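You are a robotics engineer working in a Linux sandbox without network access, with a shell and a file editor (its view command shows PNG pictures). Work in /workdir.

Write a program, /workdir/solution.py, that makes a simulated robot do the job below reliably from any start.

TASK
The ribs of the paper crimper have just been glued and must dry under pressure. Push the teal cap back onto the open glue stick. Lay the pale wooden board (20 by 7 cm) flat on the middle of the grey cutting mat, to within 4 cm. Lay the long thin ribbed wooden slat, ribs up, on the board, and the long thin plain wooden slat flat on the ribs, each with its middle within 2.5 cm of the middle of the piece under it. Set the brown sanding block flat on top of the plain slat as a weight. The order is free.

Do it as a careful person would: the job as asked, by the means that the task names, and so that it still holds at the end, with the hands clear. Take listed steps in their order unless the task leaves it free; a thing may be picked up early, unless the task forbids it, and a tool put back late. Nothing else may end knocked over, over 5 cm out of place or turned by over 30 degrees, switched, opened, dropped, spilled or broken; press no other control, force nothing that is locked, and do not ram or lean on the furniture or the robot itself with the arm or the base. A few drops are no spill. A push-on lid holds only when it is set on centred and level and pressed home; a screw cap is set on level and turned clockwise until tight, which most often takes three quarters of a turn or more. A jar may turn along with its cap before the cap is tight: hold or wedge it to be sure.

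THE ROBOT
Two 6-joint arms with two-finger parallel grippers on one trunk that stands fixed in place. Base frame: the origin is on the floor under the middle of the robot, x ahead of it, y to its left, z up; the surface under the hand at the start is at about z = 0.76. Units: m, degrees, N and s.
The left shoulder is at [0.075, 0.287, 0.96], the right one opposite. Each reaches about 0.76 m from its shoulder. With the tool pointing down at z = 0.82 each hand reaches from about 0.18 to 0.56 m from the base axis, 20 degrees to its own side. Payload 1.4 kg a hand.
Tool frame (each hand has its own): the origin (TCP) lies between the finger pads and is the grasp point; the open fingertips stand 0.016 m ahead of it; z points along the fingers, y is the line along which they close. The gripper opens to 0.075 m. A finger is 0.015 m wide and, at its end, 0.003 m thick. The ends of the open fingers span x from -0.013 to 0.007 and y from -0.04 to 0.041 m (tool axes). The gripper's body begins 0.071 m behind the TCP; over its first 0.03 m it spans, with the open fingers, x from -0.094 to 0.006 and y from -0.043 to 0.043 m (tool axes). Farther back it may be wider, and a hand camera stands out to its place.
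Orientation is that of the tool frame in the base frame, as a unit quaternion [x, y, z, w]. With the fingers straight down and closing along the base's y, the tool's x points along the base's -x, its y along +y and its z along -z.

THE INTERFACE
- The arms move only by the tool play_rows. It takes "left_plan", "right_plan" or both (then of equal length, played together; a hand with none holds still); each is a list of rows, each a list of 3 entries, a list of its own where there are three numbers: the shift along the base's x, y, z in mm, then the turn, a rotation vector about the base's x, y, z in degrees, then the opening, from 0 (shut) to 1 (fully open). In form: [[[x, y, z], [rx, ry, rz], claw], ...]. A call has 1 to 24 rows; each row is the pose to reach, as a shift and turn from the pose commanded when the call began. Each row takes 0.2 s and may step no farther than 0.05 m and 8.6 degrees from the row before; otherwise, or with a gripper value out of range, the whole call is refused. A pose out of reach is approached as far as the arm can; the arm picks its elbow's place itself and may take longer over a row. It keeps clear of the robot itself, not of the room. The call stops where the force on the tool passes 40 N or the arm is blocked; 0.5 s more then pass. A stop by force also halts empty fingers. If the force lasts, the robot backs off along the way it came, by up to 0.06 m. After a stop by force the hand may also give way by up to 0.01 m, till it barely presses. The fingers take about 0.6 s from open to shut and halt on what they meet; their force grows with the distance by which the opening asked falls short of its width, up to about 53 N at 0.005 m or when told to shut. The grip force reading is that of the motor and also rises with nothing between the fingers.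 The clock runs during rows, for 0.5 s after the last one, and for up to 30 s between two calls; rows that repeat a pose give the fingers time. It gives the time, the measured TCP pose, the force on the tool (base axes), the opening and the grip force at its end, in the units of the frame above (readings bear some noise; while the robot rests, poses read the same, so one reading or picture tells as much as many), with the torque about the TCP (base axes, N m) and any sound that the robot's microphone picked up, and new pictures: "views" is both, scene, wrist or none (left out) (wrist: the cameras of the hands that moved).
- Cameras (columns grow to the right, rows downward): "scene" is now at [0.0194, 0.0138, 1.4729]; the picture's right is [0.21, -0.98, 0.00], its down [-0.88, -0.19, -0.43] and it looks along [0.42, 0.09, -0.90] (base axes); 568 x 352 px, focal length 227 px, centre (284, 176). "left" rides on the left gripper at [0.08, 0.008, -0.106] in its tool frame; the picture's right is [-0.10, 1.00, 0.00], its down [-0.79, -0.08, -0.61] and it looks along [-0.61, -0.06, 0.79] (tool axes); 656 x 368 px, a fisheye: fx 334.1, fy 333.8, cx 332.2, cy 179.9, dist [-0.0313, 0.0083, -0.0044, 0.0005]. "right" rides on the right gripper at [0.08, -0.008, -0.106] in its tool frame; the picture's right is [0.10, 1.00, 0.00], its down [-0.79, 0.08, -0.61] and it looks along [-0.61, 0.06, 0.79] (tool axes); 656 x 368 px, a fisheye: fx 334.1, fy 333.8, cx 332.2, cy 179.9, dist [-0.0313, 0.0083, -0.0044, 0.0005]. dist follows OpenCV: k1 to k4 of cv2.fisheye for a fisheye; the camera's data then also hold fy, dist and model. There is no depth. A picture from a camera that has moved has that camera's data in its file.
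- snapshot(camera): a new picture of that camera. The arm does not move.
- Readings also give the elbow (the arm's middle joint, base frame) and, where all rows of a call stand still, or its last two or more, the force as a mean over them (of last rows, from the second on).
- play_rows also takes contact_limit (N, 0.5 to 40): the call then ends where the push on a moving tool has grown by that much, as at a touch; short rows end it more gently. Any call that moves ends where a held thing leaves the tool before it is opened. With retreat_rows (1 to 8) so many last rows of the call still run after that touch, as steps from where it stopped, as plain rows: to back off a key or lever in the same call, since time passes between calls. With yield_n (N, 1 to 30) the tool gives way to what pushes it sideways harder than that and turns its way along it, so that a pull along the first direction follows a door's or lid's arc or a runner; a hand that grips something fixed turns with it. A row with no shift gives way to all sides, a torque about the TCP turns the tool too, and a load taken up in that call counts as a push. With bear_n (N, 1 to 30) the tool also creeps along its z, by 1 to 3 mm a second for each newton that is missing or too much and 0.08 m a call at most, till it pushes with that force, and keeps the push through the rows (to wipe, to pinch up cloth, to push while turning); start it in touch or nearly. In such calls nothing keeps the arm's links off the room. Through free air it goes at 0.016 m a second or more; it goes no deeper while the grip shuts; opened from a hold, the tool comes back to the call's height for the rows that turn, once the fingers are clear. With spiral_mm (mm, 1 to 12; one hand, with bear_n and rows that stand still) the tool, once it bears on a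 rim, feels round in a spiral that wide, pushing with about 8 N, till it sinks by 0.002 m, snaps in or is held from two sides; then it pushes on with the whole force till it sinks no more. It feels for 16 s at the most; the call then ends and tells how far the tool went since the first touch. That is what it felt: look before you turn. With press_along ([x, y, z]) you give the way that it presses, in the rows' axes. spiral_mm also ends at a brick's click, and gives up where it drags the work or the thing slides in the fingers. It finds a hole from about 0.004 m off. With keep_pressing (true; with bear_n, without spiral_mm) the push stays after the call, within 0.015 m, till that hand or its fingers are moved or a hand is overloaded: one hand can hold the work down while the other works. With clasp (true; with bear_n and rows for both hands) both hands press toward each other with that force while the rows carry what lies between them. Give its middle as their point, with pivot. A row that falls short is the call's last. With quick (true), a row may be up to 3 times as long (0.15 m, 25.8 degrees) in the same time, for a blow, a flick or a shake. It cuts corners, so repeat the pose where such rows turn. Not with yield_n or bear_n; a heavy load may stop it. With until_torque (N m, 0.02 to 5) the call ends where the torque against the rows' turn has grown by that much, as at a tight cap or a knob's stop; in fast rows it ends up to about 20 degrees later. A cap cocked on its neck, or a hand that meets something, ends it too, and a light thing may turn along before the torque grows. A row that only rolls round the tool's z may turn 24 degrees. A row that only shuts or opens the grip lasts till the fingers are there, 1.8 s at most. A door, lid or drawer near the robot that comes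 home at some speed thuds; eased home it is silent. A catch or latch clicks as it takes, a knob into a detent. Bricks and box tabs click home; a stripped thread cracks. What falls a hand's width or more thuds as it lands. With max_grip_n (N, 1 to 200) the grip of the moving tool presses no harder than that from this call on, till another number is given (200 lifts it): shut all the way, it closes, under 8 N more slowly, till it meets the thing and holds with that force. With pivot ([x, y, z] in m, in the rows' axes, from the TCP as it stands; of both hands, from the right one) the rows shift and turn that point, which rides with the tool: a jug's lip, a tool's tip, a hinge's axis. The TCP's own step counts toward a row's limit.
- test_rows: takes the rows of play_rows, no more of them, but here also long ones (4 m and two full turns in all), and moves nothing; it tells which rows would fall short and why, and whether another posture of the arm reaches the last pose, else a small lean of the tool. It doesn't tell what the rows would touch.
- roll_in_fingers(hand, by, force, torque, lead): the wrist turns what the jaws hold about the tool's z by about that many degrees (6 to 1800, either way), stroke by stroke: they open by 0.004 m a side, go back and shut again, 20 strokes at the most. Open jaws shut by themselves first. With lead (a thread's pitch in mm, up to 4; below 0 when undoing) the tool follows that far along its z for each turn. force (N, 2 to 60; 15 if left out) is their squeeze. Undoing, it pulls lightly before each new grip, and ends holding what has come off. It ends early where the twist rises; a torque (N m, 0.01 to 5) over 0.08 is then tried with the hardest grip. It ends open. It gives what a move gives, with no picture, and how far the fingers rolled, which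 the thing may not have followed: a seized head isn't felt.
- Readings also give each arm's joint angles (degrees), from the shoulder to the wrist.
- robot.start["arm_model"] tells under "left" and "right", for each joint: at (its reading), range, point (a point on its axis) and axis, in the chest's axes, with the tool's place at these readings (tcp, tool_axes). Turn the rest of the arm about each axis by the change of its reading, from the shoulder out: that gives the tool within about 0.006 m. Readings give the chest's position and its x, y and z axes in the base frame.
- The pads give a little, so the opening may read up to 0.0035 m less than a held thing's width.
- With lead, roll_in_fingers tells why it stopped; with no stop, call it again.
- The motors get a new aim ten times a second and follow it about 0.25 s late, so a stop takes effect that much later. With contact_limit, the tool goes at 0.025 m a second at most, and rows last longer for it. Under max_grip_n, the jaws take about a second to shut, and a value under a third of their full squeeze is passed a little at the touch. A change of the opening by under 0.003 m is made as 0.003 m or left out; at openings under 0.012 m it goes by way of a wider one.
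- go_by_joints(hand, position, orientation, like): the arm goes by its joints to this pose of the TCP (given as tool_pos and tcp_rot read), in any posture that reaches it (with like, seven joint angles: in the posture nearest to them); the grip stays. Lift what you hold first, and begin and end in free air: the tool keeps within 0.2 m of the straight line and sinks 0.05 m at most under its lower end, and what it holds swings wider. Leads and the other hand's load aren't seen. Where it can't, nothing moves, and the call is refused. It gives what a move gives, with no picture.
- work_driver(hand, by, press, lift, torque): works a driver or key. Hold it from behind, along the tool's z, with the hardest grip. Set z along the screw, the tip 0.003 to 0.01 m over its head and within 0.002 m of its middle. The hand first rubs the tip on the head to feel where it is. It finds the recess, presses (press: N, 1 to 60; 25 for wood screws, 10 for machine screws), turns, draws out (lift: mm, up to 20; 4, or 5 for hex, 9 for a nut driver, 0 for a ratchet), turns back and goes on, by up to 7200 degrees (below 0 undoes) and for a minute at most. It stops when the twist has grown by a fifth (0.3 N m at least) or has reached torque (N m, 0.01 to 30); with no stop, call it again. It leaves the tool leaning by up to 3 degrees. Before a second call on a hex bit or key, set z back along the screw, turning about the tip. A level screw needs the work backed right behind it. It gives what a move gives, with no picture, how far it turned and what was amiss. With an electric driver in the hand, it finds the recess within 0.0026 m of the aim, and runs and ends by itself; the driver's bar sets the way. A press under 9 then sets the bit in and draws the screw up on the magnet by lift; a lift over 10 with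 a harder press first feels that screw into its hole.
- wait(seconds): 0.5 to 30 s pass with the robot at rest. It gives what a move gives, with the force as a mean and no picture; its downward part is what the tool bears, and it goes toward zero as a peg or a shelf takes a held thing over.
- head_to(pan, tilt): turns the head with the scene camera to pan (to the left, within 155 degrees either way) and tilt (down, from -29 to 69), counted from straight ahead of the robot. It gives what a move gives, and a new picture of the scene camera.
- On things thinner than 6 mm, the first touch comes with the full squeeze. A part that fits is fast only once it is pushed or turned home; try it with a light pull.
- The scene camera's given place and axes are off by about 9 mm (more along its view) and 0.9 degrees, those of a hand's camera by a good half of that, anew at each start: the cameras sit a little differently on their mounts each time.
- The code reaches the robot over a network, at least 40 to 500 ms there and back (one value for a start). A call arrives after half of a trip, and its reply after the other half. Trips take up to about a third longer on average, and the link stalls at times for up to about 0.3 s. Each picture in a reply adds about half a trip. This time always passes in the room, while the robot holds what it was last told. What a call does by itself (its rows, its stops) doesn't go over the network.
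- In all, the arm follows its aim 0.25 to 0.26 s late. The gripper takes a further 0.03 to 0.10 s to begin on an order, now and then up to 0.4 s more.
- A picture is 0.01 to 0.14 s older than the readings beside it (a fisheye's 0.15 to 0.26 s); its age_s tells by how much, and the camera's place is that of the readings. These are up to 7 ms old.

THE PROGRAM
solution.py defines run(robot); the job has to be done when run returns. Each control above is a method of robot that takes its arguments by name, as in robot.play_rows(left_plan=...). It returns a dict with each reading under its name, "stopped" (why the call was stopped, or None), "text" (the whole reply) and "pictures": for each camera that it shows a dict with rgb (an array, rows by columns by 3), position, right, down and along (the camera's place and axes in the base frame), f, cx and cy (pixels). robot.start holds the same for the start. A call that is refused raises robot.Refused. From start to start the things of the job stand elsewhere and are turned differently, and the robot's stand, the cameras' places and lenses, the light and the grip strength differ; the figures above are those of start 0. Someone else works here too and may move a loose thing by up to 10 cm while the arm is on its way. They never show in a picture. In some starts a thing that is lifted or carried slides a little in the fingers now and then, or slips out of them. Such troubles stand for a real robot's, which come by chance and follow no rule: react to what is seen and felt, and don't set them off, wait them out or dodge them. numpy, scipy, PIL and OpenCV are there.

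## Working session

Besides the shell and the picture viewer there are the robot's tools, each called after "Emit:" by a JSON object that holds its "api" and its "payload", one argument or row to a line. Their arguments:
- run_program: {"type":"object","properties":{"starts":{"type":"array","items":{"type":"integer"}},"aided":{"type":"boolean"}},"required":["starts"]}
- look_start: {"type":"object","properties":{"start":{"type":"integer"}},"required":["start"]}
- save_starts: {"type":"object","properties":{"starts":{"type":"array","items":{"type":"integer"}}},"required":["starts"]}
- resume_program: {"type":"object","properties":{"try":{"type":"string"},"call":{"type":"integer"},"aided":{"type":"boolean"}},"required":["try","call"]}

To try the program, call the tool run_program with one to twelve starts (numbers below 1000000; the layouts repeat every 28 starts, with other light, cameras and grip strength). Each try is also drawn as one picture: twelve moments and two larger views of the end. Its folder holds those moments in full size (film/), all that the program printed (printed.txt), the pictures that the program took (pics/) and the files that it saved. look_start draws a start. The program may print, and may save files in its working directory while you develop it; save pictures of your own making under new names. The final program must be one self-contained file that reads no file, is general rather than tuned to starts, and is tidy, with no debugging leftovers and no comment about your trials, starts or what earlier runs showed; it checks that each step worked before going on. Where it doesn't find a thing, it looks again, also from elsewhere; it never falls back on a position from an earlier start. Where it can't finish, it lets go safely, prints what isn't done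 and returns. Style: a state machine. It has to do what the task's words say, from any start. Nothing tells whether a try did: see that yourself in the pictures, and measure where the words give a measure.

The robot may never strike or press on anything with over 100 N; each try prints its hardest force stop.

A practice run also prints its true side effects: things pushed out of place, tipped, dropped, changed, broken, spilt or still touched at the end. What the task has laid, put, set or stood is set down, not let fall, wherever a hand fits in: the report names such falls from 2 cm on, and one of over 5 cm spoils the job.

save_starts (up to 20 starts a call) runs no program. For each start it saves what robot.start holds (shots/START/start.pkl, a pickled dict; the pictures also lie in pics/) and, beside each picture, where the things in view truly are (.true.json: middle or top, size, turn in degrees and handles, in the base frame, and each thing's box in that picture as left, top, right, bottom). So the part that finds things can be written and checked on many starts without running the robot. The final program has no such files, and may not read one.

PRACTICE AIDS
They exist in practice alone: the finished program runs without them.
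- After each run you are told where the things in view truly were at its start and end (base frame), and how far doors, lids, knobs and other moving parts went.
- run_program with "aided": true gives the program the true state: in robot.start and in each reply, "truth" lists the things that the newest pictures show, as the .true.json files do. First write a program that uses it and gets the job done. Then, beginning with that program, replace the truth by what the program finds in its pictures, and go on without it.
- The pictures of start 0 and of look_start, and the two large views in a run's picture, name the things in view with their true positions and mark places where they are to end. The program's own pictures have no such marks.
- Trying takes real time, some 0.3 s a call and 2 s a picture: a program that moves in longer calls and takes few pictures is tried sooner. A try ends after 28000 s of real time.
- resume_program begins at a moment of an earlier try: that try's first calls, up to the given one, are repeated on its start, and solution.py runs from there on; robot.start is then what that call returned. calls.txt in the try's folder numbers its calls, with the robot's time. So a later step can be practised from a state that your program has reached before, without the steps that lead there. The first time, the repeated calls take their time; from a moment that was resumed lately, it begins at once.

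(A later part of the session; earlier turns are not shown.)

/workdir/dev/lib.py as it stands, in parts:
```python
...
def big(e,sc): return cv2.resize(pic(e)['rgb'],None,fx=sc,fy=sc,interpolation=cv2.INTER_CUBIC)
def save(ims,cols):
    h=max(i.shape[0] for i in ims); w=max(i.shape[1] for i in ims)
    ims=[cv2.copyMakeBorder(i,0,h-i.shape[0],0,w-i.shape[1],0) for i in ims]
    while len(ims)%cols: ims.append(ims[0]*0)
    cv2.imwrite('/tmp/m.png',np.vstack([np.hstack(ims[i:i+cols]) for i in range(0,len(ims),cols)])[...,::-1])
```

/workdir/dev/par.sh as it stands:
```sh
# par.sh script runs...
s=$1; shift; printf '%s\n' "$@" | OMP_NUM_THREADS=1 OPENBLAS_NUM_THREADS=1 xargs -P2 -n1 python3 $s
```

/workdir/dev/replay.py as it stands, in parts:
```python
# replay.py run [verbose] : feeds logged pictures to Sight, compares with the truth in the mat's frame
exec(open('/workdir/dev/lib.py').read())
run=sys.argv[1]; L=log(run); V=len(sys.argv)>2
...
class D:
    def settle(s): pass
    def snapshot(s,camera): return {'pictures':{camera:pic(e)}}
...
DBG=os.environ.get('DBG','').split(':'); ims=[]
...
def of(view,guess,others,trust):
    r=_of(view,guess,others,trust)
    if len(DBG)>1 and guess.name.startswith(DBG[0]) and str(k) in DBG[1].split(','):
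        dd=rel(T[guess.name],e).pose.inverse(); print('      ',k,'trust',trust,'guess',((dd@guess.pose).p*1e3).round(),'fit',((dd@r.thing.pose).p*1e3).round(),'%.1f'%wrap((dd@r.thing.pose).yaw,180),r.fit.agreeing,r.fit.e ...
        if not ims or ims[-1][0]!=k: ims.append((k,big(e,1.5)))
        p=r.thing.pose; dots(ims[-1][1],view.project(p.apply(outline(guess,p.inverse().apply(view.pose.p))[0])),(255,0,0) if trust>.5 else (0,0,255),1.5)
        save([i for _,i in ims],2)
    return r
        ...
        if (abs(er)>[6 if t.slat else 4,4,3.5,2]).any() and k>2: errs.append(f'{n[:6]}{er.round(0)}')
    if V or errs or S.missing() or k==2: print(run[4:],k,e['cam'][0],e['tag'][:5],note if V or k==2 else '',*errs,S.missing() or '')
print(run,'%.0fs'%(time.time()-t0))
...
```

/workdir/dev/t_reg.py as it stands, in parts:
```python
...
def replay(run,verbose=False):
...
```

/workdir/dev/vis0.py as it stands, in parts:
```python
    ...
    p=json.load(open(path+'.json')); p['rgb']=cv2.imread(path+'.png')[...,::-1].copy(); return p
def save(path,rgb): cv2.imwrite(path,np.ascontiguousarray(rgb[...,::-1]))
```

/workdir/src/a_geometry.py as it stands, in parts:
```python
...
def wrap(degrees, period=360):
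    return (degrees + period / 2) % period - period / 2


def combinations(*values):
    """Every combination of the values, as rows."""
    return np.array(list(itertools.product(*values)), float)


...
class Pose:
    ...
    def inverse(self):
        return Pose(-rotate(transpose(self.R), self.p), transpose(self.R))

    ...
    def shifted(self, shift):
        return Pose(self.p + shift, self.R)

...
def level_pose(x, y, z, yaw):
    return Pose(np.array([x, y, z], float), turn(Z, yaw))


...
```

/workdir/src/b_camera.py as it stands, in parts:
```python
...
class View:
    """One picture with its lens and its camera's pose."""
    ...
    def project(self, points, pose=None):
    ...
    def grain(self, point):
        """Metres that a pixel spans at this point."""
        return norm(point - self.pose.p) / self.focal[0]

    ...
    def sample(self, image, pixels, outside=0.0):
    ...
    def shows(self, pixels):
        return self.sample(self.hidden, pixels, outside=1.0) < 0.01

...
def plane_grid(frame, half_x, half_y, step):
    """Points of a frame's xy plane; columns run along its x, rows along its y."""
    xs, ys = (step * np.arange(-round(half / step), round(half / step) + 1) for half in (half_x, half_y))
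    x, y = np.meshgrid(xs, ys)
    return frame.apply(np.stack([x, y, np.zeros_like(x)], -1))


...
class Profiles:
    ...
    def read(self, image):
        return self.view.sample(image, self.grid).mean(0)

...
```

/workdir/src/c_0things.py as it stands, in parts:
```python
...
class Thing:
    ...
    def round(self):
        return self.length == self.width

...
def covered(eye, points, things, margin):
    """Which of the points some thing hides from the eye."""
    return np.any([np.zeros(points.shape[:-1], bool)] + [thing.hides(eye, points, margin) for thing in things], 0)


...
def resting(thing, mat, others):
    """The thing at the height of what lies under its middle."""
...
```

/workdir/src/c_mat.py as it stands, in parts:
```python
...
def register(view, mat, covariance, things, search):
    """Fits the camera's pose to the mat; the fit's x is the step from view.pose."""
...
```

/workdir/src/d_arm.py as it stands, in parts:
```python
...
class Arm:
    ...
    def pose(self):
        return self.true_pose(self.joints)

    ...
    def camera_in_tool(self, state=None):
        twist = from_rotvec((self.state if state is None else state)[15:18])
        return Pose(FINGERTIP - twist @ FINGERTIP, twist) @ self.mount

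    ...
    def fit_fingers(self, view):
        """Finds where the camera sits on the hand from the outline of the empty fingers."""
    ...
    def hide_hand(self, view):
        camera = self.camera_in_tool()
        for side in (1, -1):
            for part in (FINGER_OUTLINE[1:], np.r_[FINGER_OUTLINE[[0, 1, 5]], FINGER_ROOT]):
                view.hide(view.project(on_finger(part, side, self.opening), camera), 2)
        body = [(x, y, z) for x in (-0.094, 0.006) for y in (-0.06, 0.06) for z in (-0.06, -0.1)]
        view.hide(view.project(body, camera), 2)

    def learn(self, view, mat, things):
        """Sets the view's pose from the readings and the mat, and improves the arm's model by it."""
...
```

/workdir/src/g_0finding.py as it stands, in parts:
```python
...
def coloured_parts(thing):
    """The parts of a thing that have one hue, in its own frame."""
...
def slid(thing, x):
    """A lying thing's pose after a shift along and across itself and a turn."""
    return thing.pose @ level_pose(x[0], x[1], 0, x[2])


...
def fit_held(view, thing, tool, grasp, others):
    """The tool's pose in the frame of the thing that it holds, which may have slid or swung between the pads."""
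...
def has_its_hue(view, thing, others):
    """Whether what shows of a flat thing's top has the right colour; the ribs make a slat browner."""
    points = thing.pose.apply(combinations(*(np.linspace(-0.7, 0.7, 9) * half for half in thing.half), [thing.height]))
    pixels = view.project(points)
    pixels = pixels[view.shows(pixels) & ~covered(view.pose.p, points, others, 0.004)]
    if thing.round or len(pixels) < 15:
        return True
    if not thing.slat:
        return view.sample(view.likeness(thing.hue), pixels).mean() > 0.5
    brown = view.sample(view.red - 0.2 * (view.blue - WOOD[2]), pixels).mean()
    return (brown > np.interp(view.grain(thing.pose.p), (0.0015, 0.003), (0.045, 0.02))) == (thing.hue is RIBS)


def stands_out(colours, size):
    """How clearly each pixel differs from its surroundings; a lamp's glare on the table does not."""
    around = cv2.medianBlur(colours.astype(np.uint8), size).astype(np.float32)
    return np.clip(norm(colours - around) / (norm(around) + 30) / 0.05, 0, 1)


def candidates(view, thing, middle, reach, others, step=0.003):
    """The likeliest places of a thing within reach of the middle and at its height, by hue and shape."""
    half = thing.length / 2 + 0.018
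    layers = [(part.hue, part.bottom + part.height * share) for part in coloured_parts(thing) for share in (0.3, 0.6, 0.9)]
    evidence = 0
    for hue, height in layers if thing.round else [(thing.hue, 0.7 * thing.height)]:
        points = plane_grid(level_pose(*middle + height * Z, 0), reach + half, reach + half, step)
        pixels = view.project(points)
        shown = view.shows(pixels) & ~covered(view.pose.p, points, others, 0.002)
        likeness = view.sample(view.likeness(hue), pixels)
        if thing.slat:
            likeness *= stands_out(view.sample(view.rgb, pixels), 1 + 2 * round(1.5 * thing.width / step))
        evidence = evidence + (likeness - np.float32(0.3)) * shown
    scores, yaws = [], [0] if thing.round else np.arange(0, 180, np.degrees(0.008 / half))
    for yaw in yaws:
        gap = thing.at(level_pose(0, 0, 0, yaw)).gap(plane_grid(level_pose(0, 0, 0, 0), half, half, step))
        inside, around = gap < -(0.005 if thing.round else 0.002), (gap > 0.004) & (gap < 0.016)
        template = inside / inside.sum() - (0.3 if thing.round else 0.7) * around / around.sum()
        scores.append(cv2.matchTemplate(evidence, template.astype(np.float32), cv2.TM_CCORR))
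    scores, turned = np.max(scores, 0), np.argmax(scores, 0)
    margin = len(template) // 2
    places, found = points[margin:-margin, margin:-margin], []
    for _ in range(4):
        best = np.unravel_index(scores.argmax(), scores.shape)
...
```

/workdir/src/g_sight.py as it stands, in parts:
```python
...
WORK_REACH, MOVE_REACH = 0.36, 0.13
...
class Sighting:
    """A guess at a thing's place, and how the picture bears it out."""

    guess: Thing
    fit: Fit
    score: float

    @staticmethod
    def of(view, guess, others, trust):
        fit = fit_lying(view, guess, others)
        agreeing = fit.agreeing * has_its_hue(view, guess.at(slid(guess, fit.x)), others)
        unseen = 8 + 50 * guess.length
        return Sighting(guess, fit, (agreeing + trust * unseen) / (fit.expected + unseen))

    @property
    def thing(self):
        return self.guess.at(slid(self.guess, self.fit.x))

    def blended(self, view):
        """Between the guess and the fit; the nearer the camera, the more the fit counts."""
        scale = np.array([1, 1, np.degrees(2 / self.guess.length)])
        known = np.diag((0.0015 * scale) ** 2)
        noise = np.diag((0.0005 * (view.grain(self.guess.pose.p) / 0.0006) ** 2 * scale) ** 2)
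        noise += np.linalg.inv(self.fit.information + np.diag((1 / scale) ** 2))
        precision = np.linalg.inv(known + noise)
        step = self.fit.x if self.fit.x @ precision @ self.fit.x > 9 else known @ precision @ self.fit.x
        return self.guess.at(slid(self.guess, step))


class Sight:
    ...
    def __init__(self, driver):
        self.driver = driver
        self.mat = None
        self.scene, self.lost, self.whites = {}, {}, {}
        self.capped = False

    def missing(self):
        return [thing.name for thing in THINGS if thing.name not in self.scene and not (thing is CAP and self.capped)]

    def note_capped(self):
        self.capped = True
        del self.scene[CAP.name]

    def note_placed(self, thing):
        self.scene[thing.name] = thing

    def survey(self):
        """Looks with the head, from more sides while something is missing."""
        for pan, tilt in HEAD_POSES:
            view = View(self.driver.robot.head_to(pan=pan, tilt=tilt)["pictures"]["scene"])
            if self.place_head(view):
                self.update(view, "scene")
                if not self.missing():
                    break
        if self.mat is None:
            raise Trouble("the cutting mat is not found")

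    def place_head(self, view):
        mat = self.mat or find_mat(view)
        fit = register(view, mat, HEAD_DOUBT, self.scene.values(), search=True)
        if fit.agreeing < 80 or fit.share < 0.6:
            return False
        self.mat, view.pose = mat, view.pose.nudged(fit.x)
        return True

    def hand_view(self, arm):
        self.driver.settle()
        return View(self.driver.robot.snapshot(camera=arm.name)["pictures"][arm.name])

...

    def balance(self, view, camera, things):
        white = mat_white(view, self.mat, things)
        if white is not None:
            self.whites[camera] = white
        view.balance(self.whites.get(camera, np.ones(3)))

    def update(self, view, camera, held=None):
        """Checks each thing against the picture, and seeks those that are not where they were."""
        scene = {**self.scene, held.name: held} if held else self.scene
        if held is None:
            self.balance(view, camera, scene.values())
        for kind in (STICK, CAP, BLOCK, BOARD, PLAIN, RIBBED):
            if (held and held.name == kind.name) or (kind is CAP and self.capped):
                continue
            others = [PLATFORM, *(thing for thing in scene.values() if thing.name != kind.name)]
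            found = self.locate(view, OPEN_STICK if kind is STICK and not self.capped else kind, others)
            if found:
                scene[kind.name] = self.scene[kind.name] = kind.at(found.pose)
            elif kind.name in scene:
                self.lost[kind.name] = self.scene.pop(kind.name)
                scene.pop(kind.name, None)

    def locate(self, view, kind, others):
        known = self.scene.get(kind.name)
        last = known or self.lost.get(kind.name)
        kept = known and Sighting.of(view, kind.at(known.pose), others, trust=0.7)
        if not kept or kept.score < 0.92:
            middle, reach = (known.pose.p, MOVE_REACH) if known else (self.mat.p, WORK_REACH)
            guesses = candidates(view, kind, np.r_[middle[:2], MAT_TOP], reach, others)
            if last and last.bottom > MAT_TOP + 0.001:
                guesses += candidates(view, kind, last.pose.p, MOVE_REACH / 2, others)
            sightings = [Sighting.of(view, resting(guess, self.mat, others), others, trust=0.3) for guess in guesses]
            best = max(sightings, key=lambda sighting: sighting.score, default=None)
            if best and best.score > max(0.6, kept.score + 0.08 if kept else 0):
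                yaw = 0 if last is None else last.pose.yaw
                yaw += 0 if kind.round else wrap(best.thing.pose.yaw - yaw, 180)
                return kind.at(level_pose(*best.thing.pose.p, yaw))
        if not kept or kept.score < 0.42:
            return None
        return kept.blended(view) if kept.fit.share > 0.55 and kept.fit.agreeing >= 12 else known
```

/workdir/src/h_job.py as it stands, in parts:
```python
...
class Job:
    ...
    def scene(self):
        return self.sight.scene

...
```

```bash
cd /workdir && python3 - <<'EOF'
s=open('src/g_0finding.py').read()
s=s.replace("combinations(*(np.linspace(-0.7, 0.7, 9) * half for half in thing.half), [thing.height])","combinations(np.linspace(-0.75, 0.75, 21), np.linspace(-0.5, 0.5, 5), [1]) * [*thing.half, thing.height]")
s=s.replace('''        evidence = evidence + (likeness - np.float32(0.3)) * shown
''','''        evidence = evidence + (likeness - np.float32(0.3)) * shown
    if (evidence > 0.2).sum() < 12:
        return []
''')
open('src/g_0finding.py','w').write(s)
s=open('src/g_sight.py').read()
s=s.replace('''            sightings = [Sighting.of(view, resting(guess, self.mat, others), others, trust=0.3) for guess in guesses]
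''','''            sightings = [Sighting.of(view, resting(guess, self.mat, others), others,
                                     trust=0.6 if known and known.gap(guess.pose.p) < 0 else 0.3) for guess in guesses]
''')
s=s.replace("best.score > max(0.6, kept.score + 0.08 if kept else 0)","best.score > max(0.6, kept.score + 0.02 if kept else 0)")
s=s.replace("if not kept or kept.score < 0.92:","if not kept or kept.fit.share < 0.93 or kept.fit.agreeing < 20 or kept.score < 0.7:")
open('src/g_sight.py','w').write(s)
EOF
OMP_NUM_THREADS=1 python3 -m cProfile -s cumtime dev/replay.py 013_start10 v 16 | head -60 | cut -c1-150
```

```text
start10 2 s surve mat off [-5.609  8.166  0.   ] -0.4 
start10 3 l surve  
start10 4 r surve  
start10 5 r appro  
start10 6 r appro  ['board']
start10 7 r carry held cap [0.4 0.8 0.8 0. ] -> [-0.9  0.8 -0.1  0. ] pitch 0.0 ['board']
start10 8 r carry held cap [1.2 0.1 0.9 0. ] -> [-0.1  0.2 -0.1  0. ] pitch 0.1 ['ribbed slat']
start10 9 r press held cap [0.6 0.1 1.1 0. ] -> [-0.5  0.2 -0.2  0. ] pitch 0.1 ['ribbed slat']
start10 10 r press held cap [ 0.8 -0.2  1.4  0. ] -> [-0.2 -0.1  0.1  0. ] pitch 0.1 ['ribbed slat']
start10 11 r relea  ['ribbed slat']
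start10 12 r relea  ['ribbed slat']
start10 13 r appro  ['ribbed slat']
start10 14 r appro  ['ribbed slat']
start10 15 r carry held board [ 0.7  0.6 -0.4 -0.1] -> [0.3 0.7 0.4 0.5] pitch 0.2 ['ribbed slat']
013_start10 46s
         4336149 function calls (4319722 primitive calls) in 46.585 seconds

   Ordered by: cumulative time

   ncalls  tottime  percall  cumtime  percall filename:lineno(function)
    403/1    0.049    0.000   46.674   46.674 {built-in method builtins.exec}
        1    0.008    0.008   46.674   46.674 replay.py:1(<module>)
       14    0.002    0.000   37.438    2.674 <string>:1447(update)
       74    0.017    0.000   37.335    0.505 <string>:1463(locate)
       41    0.404    0.010   25.964    0.633 <string>:1308(candidates)
        8    0.000    0.000   20.883    2.610 <string>:1419(look)
        5    0.001    0.000   17.399    3.480 <string>:1429(look_in_hand)
     2007   15.216    0.008   15.216    0.008 {matchTemplate}
      213    0.173    0.001   14.155    0.066 <string>:312(fit_edges)
      193    0.006    0.000   11.558    0.060 <string>:1240(fit_thing)
      183    0.001    0.000   11.253    0.061 replay.py:14(of)
      183    0.006    0.000   11.252    0.061 <string>:1355(of)
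      183    0.003    0.000   10.917    0.060 <string>:1266(fit_lying)
        1    0.000    0.000    7.235    7.235 <string>:1396(survey)
   157292    6.575    0.000    6.575    0.000 {method 'reduce' of 'numpy.ufunc' objects}
      758    0.108    0.000    5.838    0.008 <string>:1244(marks_at)
      209    4.426    0.021    5.462    0.026 <string>:295(best_step)
       15    0.001    0.000    5.114    0.341 <string>:512(register)
     1797    0.036    0.000    4.803    0.003 <string>:437(covered)
     5308    2.002    0.000    4.683    0.001 <string>:411(hides)
      758    0.661    0.001    4.485    0.006 <string>:1203(outline)
        5    0.106    0.021    4.071    0.814 <string>:490(search_mat)
     2445    0.981    0.000    3.834    0.002 <string>:400(gap)
        1    0.000    0.000    3.782    3.782 <string>:1407(place_head)
       13    0.002    0.000    3.180    0.245 <string>:721(learn)
     8488    0.031    0.000    2.969    0.000 {method 'max' of 'numpy.ndarray' objects}
     8488    0.013    0.000    2.938    0.000 _methods.py:41(_amax)
        1    0.000    0.000    2.814    2.814 <string>:544(find_mat)
   121188    0.223    0.000    2.648    0.000 <string>:41(norm)
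       57    0.006    0.000    2.486    0.044 __init__.py:1(<module>)
   121201    1.025    0.000    2.399    0.000 _linalg.py:2623(norm)
    37349    0.060    0.000    2.085    0.000 fromnumeric.py:51(_wrapfunc)
       39    0.001    0.000    1.810    0.046 fromnumeric.py:1250(argmax)
       39    0.049    0.001    1.808    0.046 fromnumeric.py:41(_wrapit)
      798    1.767    0.002    1.767    0.002 {method 'argmax' of 'numpy.ndarray' objects}
     2081    0.076    0.000    1.734    0.001 <string>:219(plane_grid)
    94045    0.460    0.000    1.673    0.000 <string>:45(unit)
    18851    1.378    0.000    1.507    0.000 <string>:97(apply)
    14322    0.469    0.000    1.472    0.000 numeric.py:1556(cross)
     3833    0.035    0.000    1.073    0.000 fromnumeric.py:69(_wrapreduction)
```

```bash
cd /workdir && (DBG=board:6 python3 dev/replay.py 013_start10 v 7 | grep trust; cp /tmp/m.png /tmp/a.png) ; DBG=ribb:8 python3 dev/replay.py 013_start10 v 9 | grep trust;python3 -c "
import cv2,numpy as np
cv2.imwrite('/tmp/m.png',np.hstack([cv2.imread('/tmp/a.png')[:,:984],cv2.imread('/tmp/m.png')[:,:984]]))"
```

```text
       6 trust 0.7 guess [-0.  1.  0.] fit [0. 1. 0.] -0.6 25 25 score 0.29
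       6 trust 0.6 guess [-8. -9.  0.] fit [-0.  0.  0.] -0.7 25 25 score 0.25
       8 trust 0.7 guess [-2.  2.  0.] fit [-0.  3.  0.] 0.0 41 68 score 0.17
       8 trust 0.6 guess [5. 4. 0.] fit [-0.  3.  0.] 0.1 37 68 score 0.15
       8 trust 0.3 guess [-148.    3.    0.] fit [-148.    2.    0.] 0.2 13 48 score 0.10
       8 trust 0.3 guess [159.   3.   0.] fit [159.   3.   0.] 0.1 18 68 score 0.07
       8 trust 0.3 guess [-157.   20.    0.] fit [-160.   16.    0.] -8.7 9 45 score 0.10
```

View /tmp/m.png

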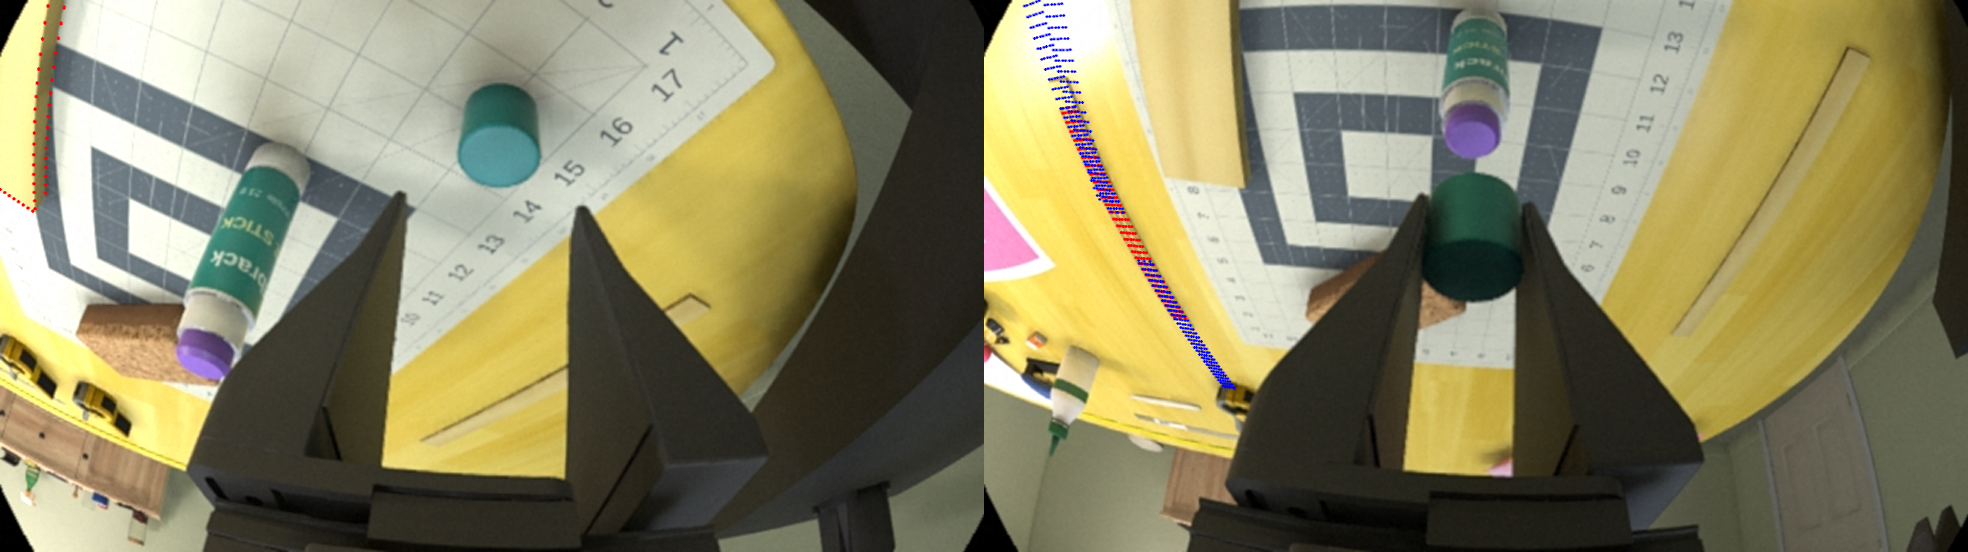

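```bash
cd /workdir && python3 - <<'EOF'
s=open('src/g_0finding.py').read()
a=s.index("def candidates")
s=s[:a]+'''def candidates(view, guess, reach, turns, others, step=0.003):
    """The likeliest places of a thing at the guess's height, within reach and so many degrees of it."""
    half = guess.length / 2 + 0.018
    layers = [(part.hue, part.bottom + part.height * share) for part in coloured_parts(guess) for share in (0.3, 0.6, 0.9)]
    margins = np.array([half, min(half, guess.width / 2 + 0.018 + half * np.sin(np.radians(turns)))])
    evidence = 0
    for hue, height in layers if guess.round else [(guess.hue, 0.7 * guess.height)]:
        points = plane_grid(guess.pose.shifted(height * Z), *(reach + margins), step)
        pixels = view.project(points)
        shown = view.shows(pixels)
        shown[shown] = ~covered(view.pose.p, points[shown], others, 0.002)
        likeness = view.sample(view.likeness(hue), pixels)
        if guess.slat:
            likeness *= stands_out(view.sample(view.rgb, pixels), 1 + 2 * round(1.5 * guess.width / step))
        evidence = evidence + (likeness - np.float32(0.3)) * shown
    scores, yaws = [], [0] if guess.round else np.arange(-turns, turns, np.degrees(0.008 / half))
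    spots = plane_grid(level_pose(0, 0, 0, 0), *margins, step)
    for yaw in yaws:
        gap = guess.at(level_pose(0, 0, 0, yaw)).gap(spots)
        inside, around = gap < -(0.005 if guess.round else 0.002), (gap > 0.004) & (gap < 0.016)
        template = inside / inside.sum() - (0.3 if guess.round else 0.7) * around / around.sum()
        scores.append(cv2.matchTemplate(evidence, template.astype(np.float32), cv2.TM_CCORR))
    scores, turned = np.max(scores, 0), np.argmax(scores, 0)
    rows, columns = np.array(template.shape) // 2
    places, found = points[rows:-rows, columns:-columns], []
    while len(found) < 4 and scores.max() > 0.15:
        best = np.unravel_index(scores.argmax(), scores.shape)
        found.append(guess.at(level_pose(*places[best][:2], guess.bottom, guess.pose.yaw + yaws[turned[best]])))
        scores[found[-1].gap(places) < 0.005] = -np.inf
    return found


'''
open('src/g_0finding.py','w').write(s)
s=open('src/g_sight.py').read()
a=s.index("    def update(self")
s=s[:a]+'''    def update(self, view, held=None):
        """Checks each thing against the picture, and seeks those that are not where they were."""
        for kind in (STICK, CAP, BLOCK, BOARD, PLAIN, RIBBED):
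            if (held and held.name == kind.name) or (kind is CAP and self.capped):
                continue
            others = [PLATFORM, *(thing for thing in self.things(held) if thing.name != kind.name)]
            found = self.locate(view, OPEN_STICK if kind is STICK and not self.capped else kind, others)
            if found:
                self.note_placed(kind.at(found.pose))
            else:
                self.doubted.add(kind.name)

    def locate(self, view, kind, others):
        last = kind.at(self.scene[kind.name].pose if kind.name in self.scene else self.mat)
        sure = kind.name not in self.doubted
        kept = Sighting.of(view, last, others, trust=0.7 if sure else 0.3)
        if not sure or kept.fit.share < 0.93 or kept.fit.agreeing < 20:
            guesses = candidates(view, last, MOVE_REACH, 20, others)
            if not sure:
                guesses += candidates(view, kind.at(self.mat), WORK_REACH, 90, others)
            best = kept
            for guess in guesses:
                same = sure and last.gap(guess.pose.p) < 0
                sighting = Sighting.of(view, resting(guess, self.mat, others), others, trust=0.6 if same else 0.3)
                if sighting.score > max(0.6, best.score + 0.02) and (same or has_its_hue(view, sighting.thing, others)):
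                    best = sighting
            if best is not kept:
                turned = 0 if kind.round else wrap(best.thing.pose.yaw - last.pose.yaw, 180)
                return kind.at(level_pose(*best.thing.pose.p, last.pose.yaw + turned))
        if kept.score < (0.42 if sure else 0.6) or kind.name not in self.scene:
            return None
        return kept.blended(view) if kept.fit.share > 0.55 and kept.fit.agreeing >= 12 else last


'''
s=s.replace('''        agreeing = fit.agreeing * has_its_hue(view, guess.at(slid(guess, fit.x)), others)
''','').replace("(agreeing + trust","(fit.agreeing + trust")
s=s.replace('''        self.scene, self.lost, self.whites = {}, {}, {}
''','''        self.scene, self.whites = {}, {}
        self.doubted = set(KINDS)
''')
s=s.replace('''        return [thing.name for thing in THINGS if thing.name not in self.scene and not (thing is CAP and self.capped)]
''','''        return sorted(self.doubted)

    def things(self, held=None):
        return list({**self.scene, held.name: held}.values() if held else self.scene.values())
''')
s=s.replace('''        self.scene[thing.name] = thing

    def survey''','''        self.scene[thing.name] = thing
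        self.doubted.discard(thing.name)

    def survey''')
s=s.replace('''                self.update(view, "scene")''','''                self.balance(view, "scene", self.things())
                self.update(view)''')
a=s.index("    def hand_view"); b=s.index("    def balance")
s=s[:a]+'''    def hand_view(self, arm, held=None):
        """A picture of the hand's camera, placed by the mat in it."""
        self.driver.settle()
        view = View(self.driver.robot.snapshot(camera=arm.name)["pictures"][arm.name])
        if held is None and arm.finger_fits < 4:
            arm.fit_fingers(view)
        arm.hide_hand(view)
        arm.learn(view, self.mat, self.things(held))
        self.balance(view, arm.name, self.things(held))
        return view

    def look(self, arm):
        view = self.hand_view(arm)
        if arm.calibrated:
            self.update(view)

    def look_in_hand(self, arm, thing, grasp):
        """Looks with a hand that holds the thing; gives the tool's pose in the thing's frame."""
        view = self.hand_view(arm, thing.at(arm.pose @ grasp.inverse()))
        tool = view.pose @ arm.camera_in_tool().inverse()
        grasp = fit_held(view, thing, tool, grasp, [other for other in self.things() if other.name != thing.name])
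        self.update(view, thing.at(tool @ grasp.inverse()))
        return grasp

'''+s[b:]
s=s.replace("register(view, mat, HEAD_DOUBT, self.scene.values(), search=True)","register(view, mat, HEAD_DOUBT, self.things(), search=True)")
s=s.replace('''        del self.scene[CAP.name]
''','''        self.doubted.discard(CAP.name)
        del self.scene[CAP.name]
''')
open('src/g_sight.py','w').write(s)
EOF
sed -i 's/def update(self, view, held=None)/def update(self, view, held=None)/' src/g_sight.py
time sh dev/par.sh dev/replay.py 013_start10 013_start6 013_start13 013_start21 012_start21 013_start16 > /tmp/rep.txt; sort -s -k1,1 /tmp/rep.txt | head -120
```

```text
012_start21 60s
013_start10 46s
013_start13 52s
013_start16 56s
013_start21 38s
013_start6 46s
start10 2 s surve mat off [-5.609  8.166  0.   ] -0.4 
start10 41 s surve  board[ 0. -5.  0. -0.] 
start13 2 s surve mat off [20.676 14.112  0.   ] 1.1 ['sanding block']
start13 3 l surve  ribbed[ 0.  5.  0. -0.] 
start13 28 r appro  ribbed[21.  0.  0. -0.] 
start13 37 l appro  plain [-107.   -0.   -1.   -0.] 
start13 38 s surve  plain [11. -0. -1.  1.] 
start16 2 s surve mat off [26.093  5.229  0.   ] 0.3 
start21 2 s surve mat off [12.83  4.24  0.  ] -0.7 
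start21 23 l carry  glue s[8. 9. 0. 0.] 
start21 24 l set_d  glue s[8. 9. 0. 0.] 
start21 25 l relea  glue s[8. 9. 0. 0.] 
start21 34 r appro  plain [-80. -11.  -1.   8.] 
start21 35 r appro  plain [-80. -11.  -1.   8.] 
start21 36 r carry  plain [-80. -11.  -1.   8.] 
start21 37 r carry  plain [19.  1. -1.  1.] 
start21 38 r set_d  plain [19.  1. -1.  1.] 
start21 2 s surve mat off [12.876  4.272  0.   ] -0.7 
start6 2 s surve mat off [15.392 14.278  0.   ] 0.7 ['ribbed slat']
start6 3 l surve  ['ribbed slat']
start6 4 r surve  ribbed[17. -1.  0.  0.] 
start6 5 r appro  ribbed[17. -1.  0.  0.] 
start6 6 r appro  ribbed[17. -1.  0.  0.] 
start6 7 r carry  ribbed[17. -1.  0.  0.] 
start6 8 r carry  ribbed[17.  0.  0.  0.] 
start6 9 r press  ribbed[-16.   6.   0.  -3.] 
start6 10 r press  ribbed[-15.   6.   0.  -3.] 
start6 11 r relea  ribbed[-2.  4.  0. -3.] 
start6 12 r relea  ribbed[-1.  3.  0. -3.] 
real	2m36.291s
user	4m54.236s
sys	0m6.259s
```

```bash
cd /workdir && cat > dev/dbg.sh <<'EOF'
# dbg.sh run name k,k
last=$(echo $3 | tr ',' '\n' | tail -1); DBG=$2:$3 OUTP=/tmp/d_$1_$2.png OMP_NUM_THREADS=1 python3 dev/replay.py $1 v $((last+1)) | grep trust | sed "s/^ */$1 $2 /"
EOF
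sed -i "s#save(\[i for _,i in ims\],2)#save([i for _,i in ims],2); os.environ.get('OUTP') and cv2.imwrite(os.environ['OUTP'],cv2.imread('/tmp/m.png'))#" dev/replay.py
python3 - <<'EOF'
s=open('/workdir/dev/lib.py').read()
s=s.replace("def save(ims,cols):","def save(ims,cols,path='/tmp/m.png'):").replace("cv2.imwrite('/tmp/m.png'","cv2.imwrite(path")
open('/workdir/dev/lib.py','w').write(s)
s=open('/workdir/dev/replay.py').read()
s=s.replace("save([i for _,i in ims],2); os.environ.get('OUTP') and cv2.imwrite(os.environ['OUTP'],cv2.imread('/tmp/m.png'))","save([i for _,i in ims],min(2,len(ims)),os.environ.get('OUTP','/tmp/m.png'))")
open('/workdir/dev/replay.py','w').write(s)
EOF
cat > dev/cat.py <<'EOF'
import sys,cv2,numpy as np
ims=[cv2.imread(p) for p in sys.argv[1:]]; w=max(i.shape[1] for i in ims)
cv2.imwrite('/tmp/m.png',np.vstack([cv2.copyMakeBorder(i,0,0,0,w-i.shape[1],0) for i in ims]))
EOF
(sh dev/dbg.sh 013_start13 sand 2; sh dev/dbg.sh 013_start6 ribb 2;  sh dev/dbg.sh 013_start13 plain 36,37) & sh dev/dbg.sh 012_start21 plain 34,35,36,37; wait; python3 dev/cat.py /tmp/d_013_start13_plain.png /tmp/d_012_start21_plain.png
```

```text
013_start13 sand 2 trust 0.3 guess [-25.  69.   0.] fit [-27.  66.   0.] -9.3 8 90 score 0.12
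013_start13 sand 2 trust 0.3 guess [3. 5. 0.] fit [1. 2. 0.] -0.4 56 90 score 0.58
013_start13 sand 2 trust 0.3 guess [-57.   7.   0.] fit [-57.   4.   0.] -2.9 13 90 score 0.16
013_start13 sand 2 trust 0.3 guess [63.  1.  0.] fit [64. -1.  0.] -6.1 23 90 score 0.26
013_start13 sand 2 trust 0.3 guess [3. 5. 0.] fit [1. 2. 0.] -0.7 55 90 score 0.57
013_start13 sand 2 trust 0.3 guess [-57.   7.   0.] fit [-57.   5.   0.] -3.6 14 90 score 0.17
013_start13 sand 2 trust 0.3 guess [41. 40.  0.] fit [40. 40.  0.] 65.5 7 74 score 0.13
013_start13 sand 2 trust 0.3 guess [63.  1.  0.] fit [64. -1.  0.] -6.8 22 90 score 0.25
013_start6 ribb 2 trust 0.3 guess [100. 235.   2.] fit [100. 235.   2.] -90.0 0 82 score 0.06
013_start6 ribb 2 trust 0.3 guess [7. 4. 0.] fit [1. 2. 0.] 0.0 78 82 score 0.81
013_start6 ribb 2 trust 0.3 guess [136. 430.   0.] fit [135. 430.   0.] -0.0 0 0 score 0.30
013_start6 ribb 2 trust 0.3 guess [-146.    4.    0.] fit [-130.    2.    0.] 0.0 51 82 score 0.55
013_start6 ribb 2 trust 0.3 guess [-17. 430.   0.] fit [-17. 430.   0.] -0.2 2 32 score 0.16
012_start21 plain 34 trust 0.7 guess [-1.  1. -1.] fit [ 2.  1. -1.] 0.1 73 76 score 0.90
012_start21 plain 35 trust 0.7 guess [-24. -54.  -1.] fit [-24. -54.  -1.] 0.0 0 67 score 0.18
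012_start21 plain 35 trust 0.3 guess [-3.  6. -1.] fit [-3.  3. -1.] -0.5 49 49 score 0.78
012_start21 plain 35 trust 0.3 guess [-153.   -6.   -1.] fit [-150.    4.   -1.] -0.3 35 40 score 0.67
012_start21 plain 35 trust 0.3 guess [ 51. -12.  -1.] fit [46.  2. -1.] -0.9 37 42 score 0.68
012_start21 plain 35 trust 0.3 guess [-153.   21.   -1.] fit [-147.    4.   -1.] -0.8 35 40 score 0.67
012_start21 plain 36 trust 0.7 guess [-3.  3. -1.] fit [-2.  0. -1.] -0.2 82 82 score 0.94
012_start21 plain 37 trust 0.7 guess [-3.  3. -1.] fit [-3.  3. -1.] -0.5 0 0 score 0.70
012_start21 plain 37 trust 0.3 guess [ 68. -82.  -1.] fit [ 68. -80.  -1.] 18.6 1 66 score 0.09
012_start21 plain 37 trust 0.3 guess [-100. -125.   -1.] fit [-104. -126.   -1.] 10.3 1 51 score 0.11
012_start21 plain 37 trust 0.3 guess [-118. -113.   -1.] fit [-118. -113.   -1.] -0.9 0 25 score 0.14
012_start21 plain 37 trust 0.3 guess [ 80. -94.  -1.] fit [ 80. -94.  -1.] 10.2 0 72 score 0.07
013_start13 plain 36 trust 0.7 guess [ 1.  1. -1.] fit [ 1. -0. -1.] -0.4 47 54 score 0.82
013_start13 plain 36 trust 0.6 guess [-65.   1.  -1.] fit [-65.   0.  -1.] -0.3 45 53 score 0.77
013_start13 plain 36 trust 0.6 guess [88. -2. -1.] fit [88. -1. -1.] -0.5 25 39 score 0.63
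013_start13 plain 36 trust 0.3 guess [100. -20.  -1.] fit [ 98. -28.  -1.] -15.6 3 35 score 0.17
013_start13 plain 36 trust 0.3 guess [-56.  22.  -1.] fit [-46.   0.  -1.] -0.9 38 53 score 0.59
013_start13 plain 37 trust 0.7 guess [ 1.  0. -1.] fit [ 1. -1. -1.] -0.3 34 44 score 0.75
013_start13 plain 37 trust 0.6 guess [-107.    0.   -1.] fit [-107.   -0.   -1.] -0.3 38 44 score 0.77
013_start13 plain 37 trust 0.6 guess [46. -0. -1.] fit [46. -1. -1.] -0.3 29 39 score 0.69
013_start13 plain 37 trust 0.3 guess [52. 15. -1.] fit [47.  1. -1.] 1.5 16 39 score 0.37
013_start13 plain 37 trust 0.3 guess [ 43. -15.  -1.] fit [ 34. -15.  -1.] -8.7 3 41 score 0.15
```

View /tmp/m.png

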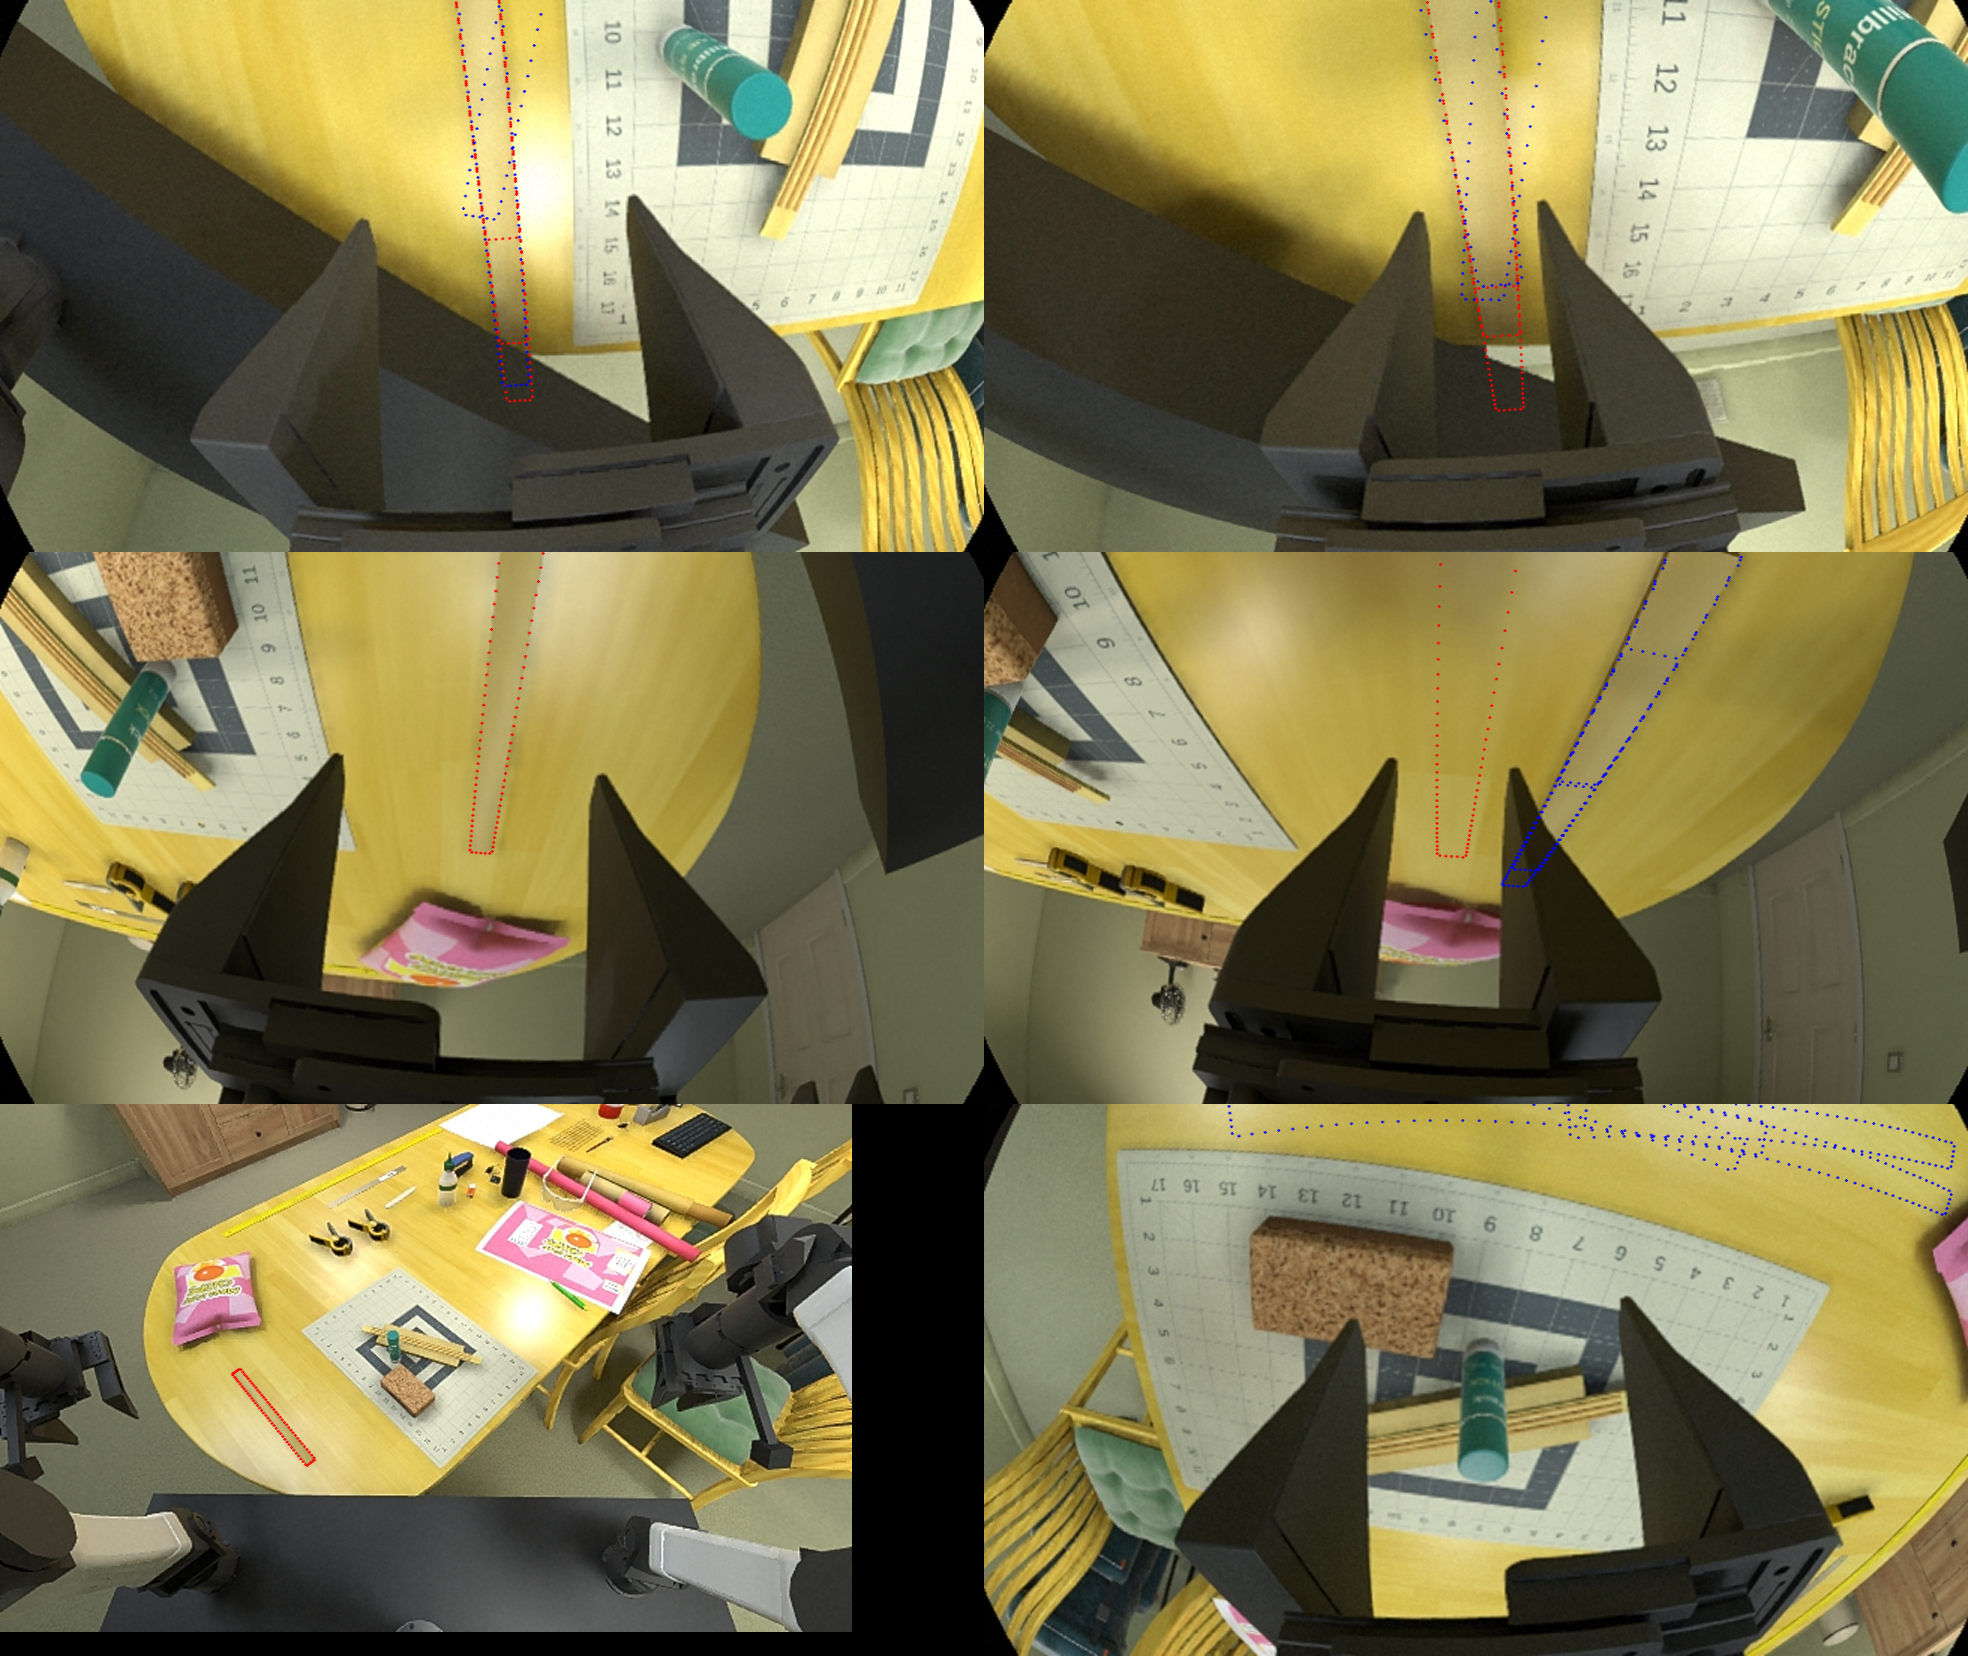

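```bash
cd /workdir && python3 - <<'EOF'
s=open('src/g_sight.py').read()
s=s.replace('''    def blended(self, view):''','''    @property
    def pinned(self):
        """Whether an end shows, without which the thing might lie anywhere along its length."""
        return np.linalg.inv(self.fit.information + np.eye(3))[0, 0] < 0.004 ** 2

    def blended(self, view):''')
s=s.replace('''                if sighting.score > max(0.6, best.score + 0.02) and (same or has_its_hue(view, sighting.thing, others)):''','''                if (sighting.score > max(enough, best.score + 0.02) and sighting.pinned
                        and (same or has_its_hue(view, sighting.thing, others))):''')
s=s.replace('''        kept = Sighting.of(view, last''','''        enough = 0.5 if kind is BLOCK else 0.6
        kept = Sighting.of(view, last''')
s=s.replace('''        if kept.score < (0.42 if sure else 0.6) or kind.name not in self.scene:
            return None
''','''        if kept.score < 0.42 or not (sure or (kind.name in self.scene and kept.score > enough and kept.pinned)):
            return None
''')
open('src/g_sight.py','w').write(s)
s=open('dev/replay.py').read()
s=s.replace("print(run[4:],k","print(run[2:].replace('start',''),k")
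s=s.replace("'score %.2f'%r.score)","'score %.2f'%r.score,'pin',r.pinned,'hue',has_its_hue(view,r.thing,others),'grain %.4f'%view.grain(guess.pose.p))")
open('dev/replay.py','w').write(s)
EOF
sh dev/dbg.sh 013_start6 ribb 2 & sh dev/dbg.sh 013_start21 plain 33,34,35,37; wait; python3 dev/cat.py /tmp/d_013_start21_plain.png
```

```text
013_start6 ribb 2 trust 0.3 guess [100. 235.   2.] fit [100. 235.   2.] -90.0 0 82 score 0.06 pin False hue False grain 0.0035
013_start6 ribb 2 trust 0.3 guess [7. 4. 0.] fit [1. 2. 0.] 0.0 78 82 score 0.81 pin True hue False grain 0.0039
013_start6 ribb 2 trust 0.3 guess [136. 430.   0.] fit [135. 430.   0.] -0.0 0 0 score 0.30 pin True hue False grain 0.0033
013_start6 ribb 2 trust 0.3 guess [-146.    4.    0.] fit [-130.    2.    0.] 0.0 51 82 score 0.55 pin True hue False grain 0.0039
013_start6 ribb 2 trust 0.3 guess [-17. 430.   0.] fit [-17. 430.   0.] -0.2 2 32 score 0.16 pin False hue False grain 0.0031
013_start21 plain 33 trust 0.7 guess [ 1.  2. -1.] fit [ 2.  2. -1.] 0.2 62 62 score 0.92 pin True hue True grain 0.0011
013_start21 plain 34 trust 0.7 guess [ 1.  2. -1.] fit [ 1.  2. -1.] -0.1 20 38 score 0.59 pin False hue True grain 0.0018
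013_start21 plain 34 trust 0.6 guess [25.  5. -1.] fit [25.  3. -1.] -0.4 24 41 score 0.59 pin False hue True grain 0.0018
013_start21 plain 34 trust 0.3 guess [-80. -10.  -1.] fit [-80. -11.  -1.] 7.7 32 39 score 0.63 pin False hue True grain 0.0016
013_start21 plain 34 trust 0.6 guess [-128.    4.   -1.] fit [-122.    4.   -1.] -0.2 21 26 score 0.71 pin True hue True grain 0.0016
013_start21 plain 34 trust 0.3 guess [-92.  23.  -1.] fit [-90.  21.  -1.] -11.5 22 32 score 0.53 pin False hue True grain 0.0017
013_start21 plain 35 trust 0.7 guess [-122.    4.   -1.] fit [-122.    4.   -1.] -0.2 0 0 score 0.70 pin False hue True grain 0.0015
013_start21 plain 37 trust 0.7 guess [-122.    4.   -1.] fit [-122.    4.   -1.] -0.2 0 0 score 0.70 pin False hue True grain 0.0007
013_start21 plain 37 trust 0.6 guess [ 7.  1. -1.] fit [ 4.  2. -1.] -0.3 33 34 score 0.82 pin False hue True grain 0.0010
013_start21 plain 37 trust 0.3 guess [  4. -14.  -1.] fit [  3. -15.  -1.] 10.2 16 43 score 0.35 pin False hue True grain 0.0010
013_start21 plain 37 trust 0.3 guess [ 7. 19. -1.] fit [ 5. 17. -1.] -9.5 17 31 score 0.44 pin False hue True grain 0.0010
```

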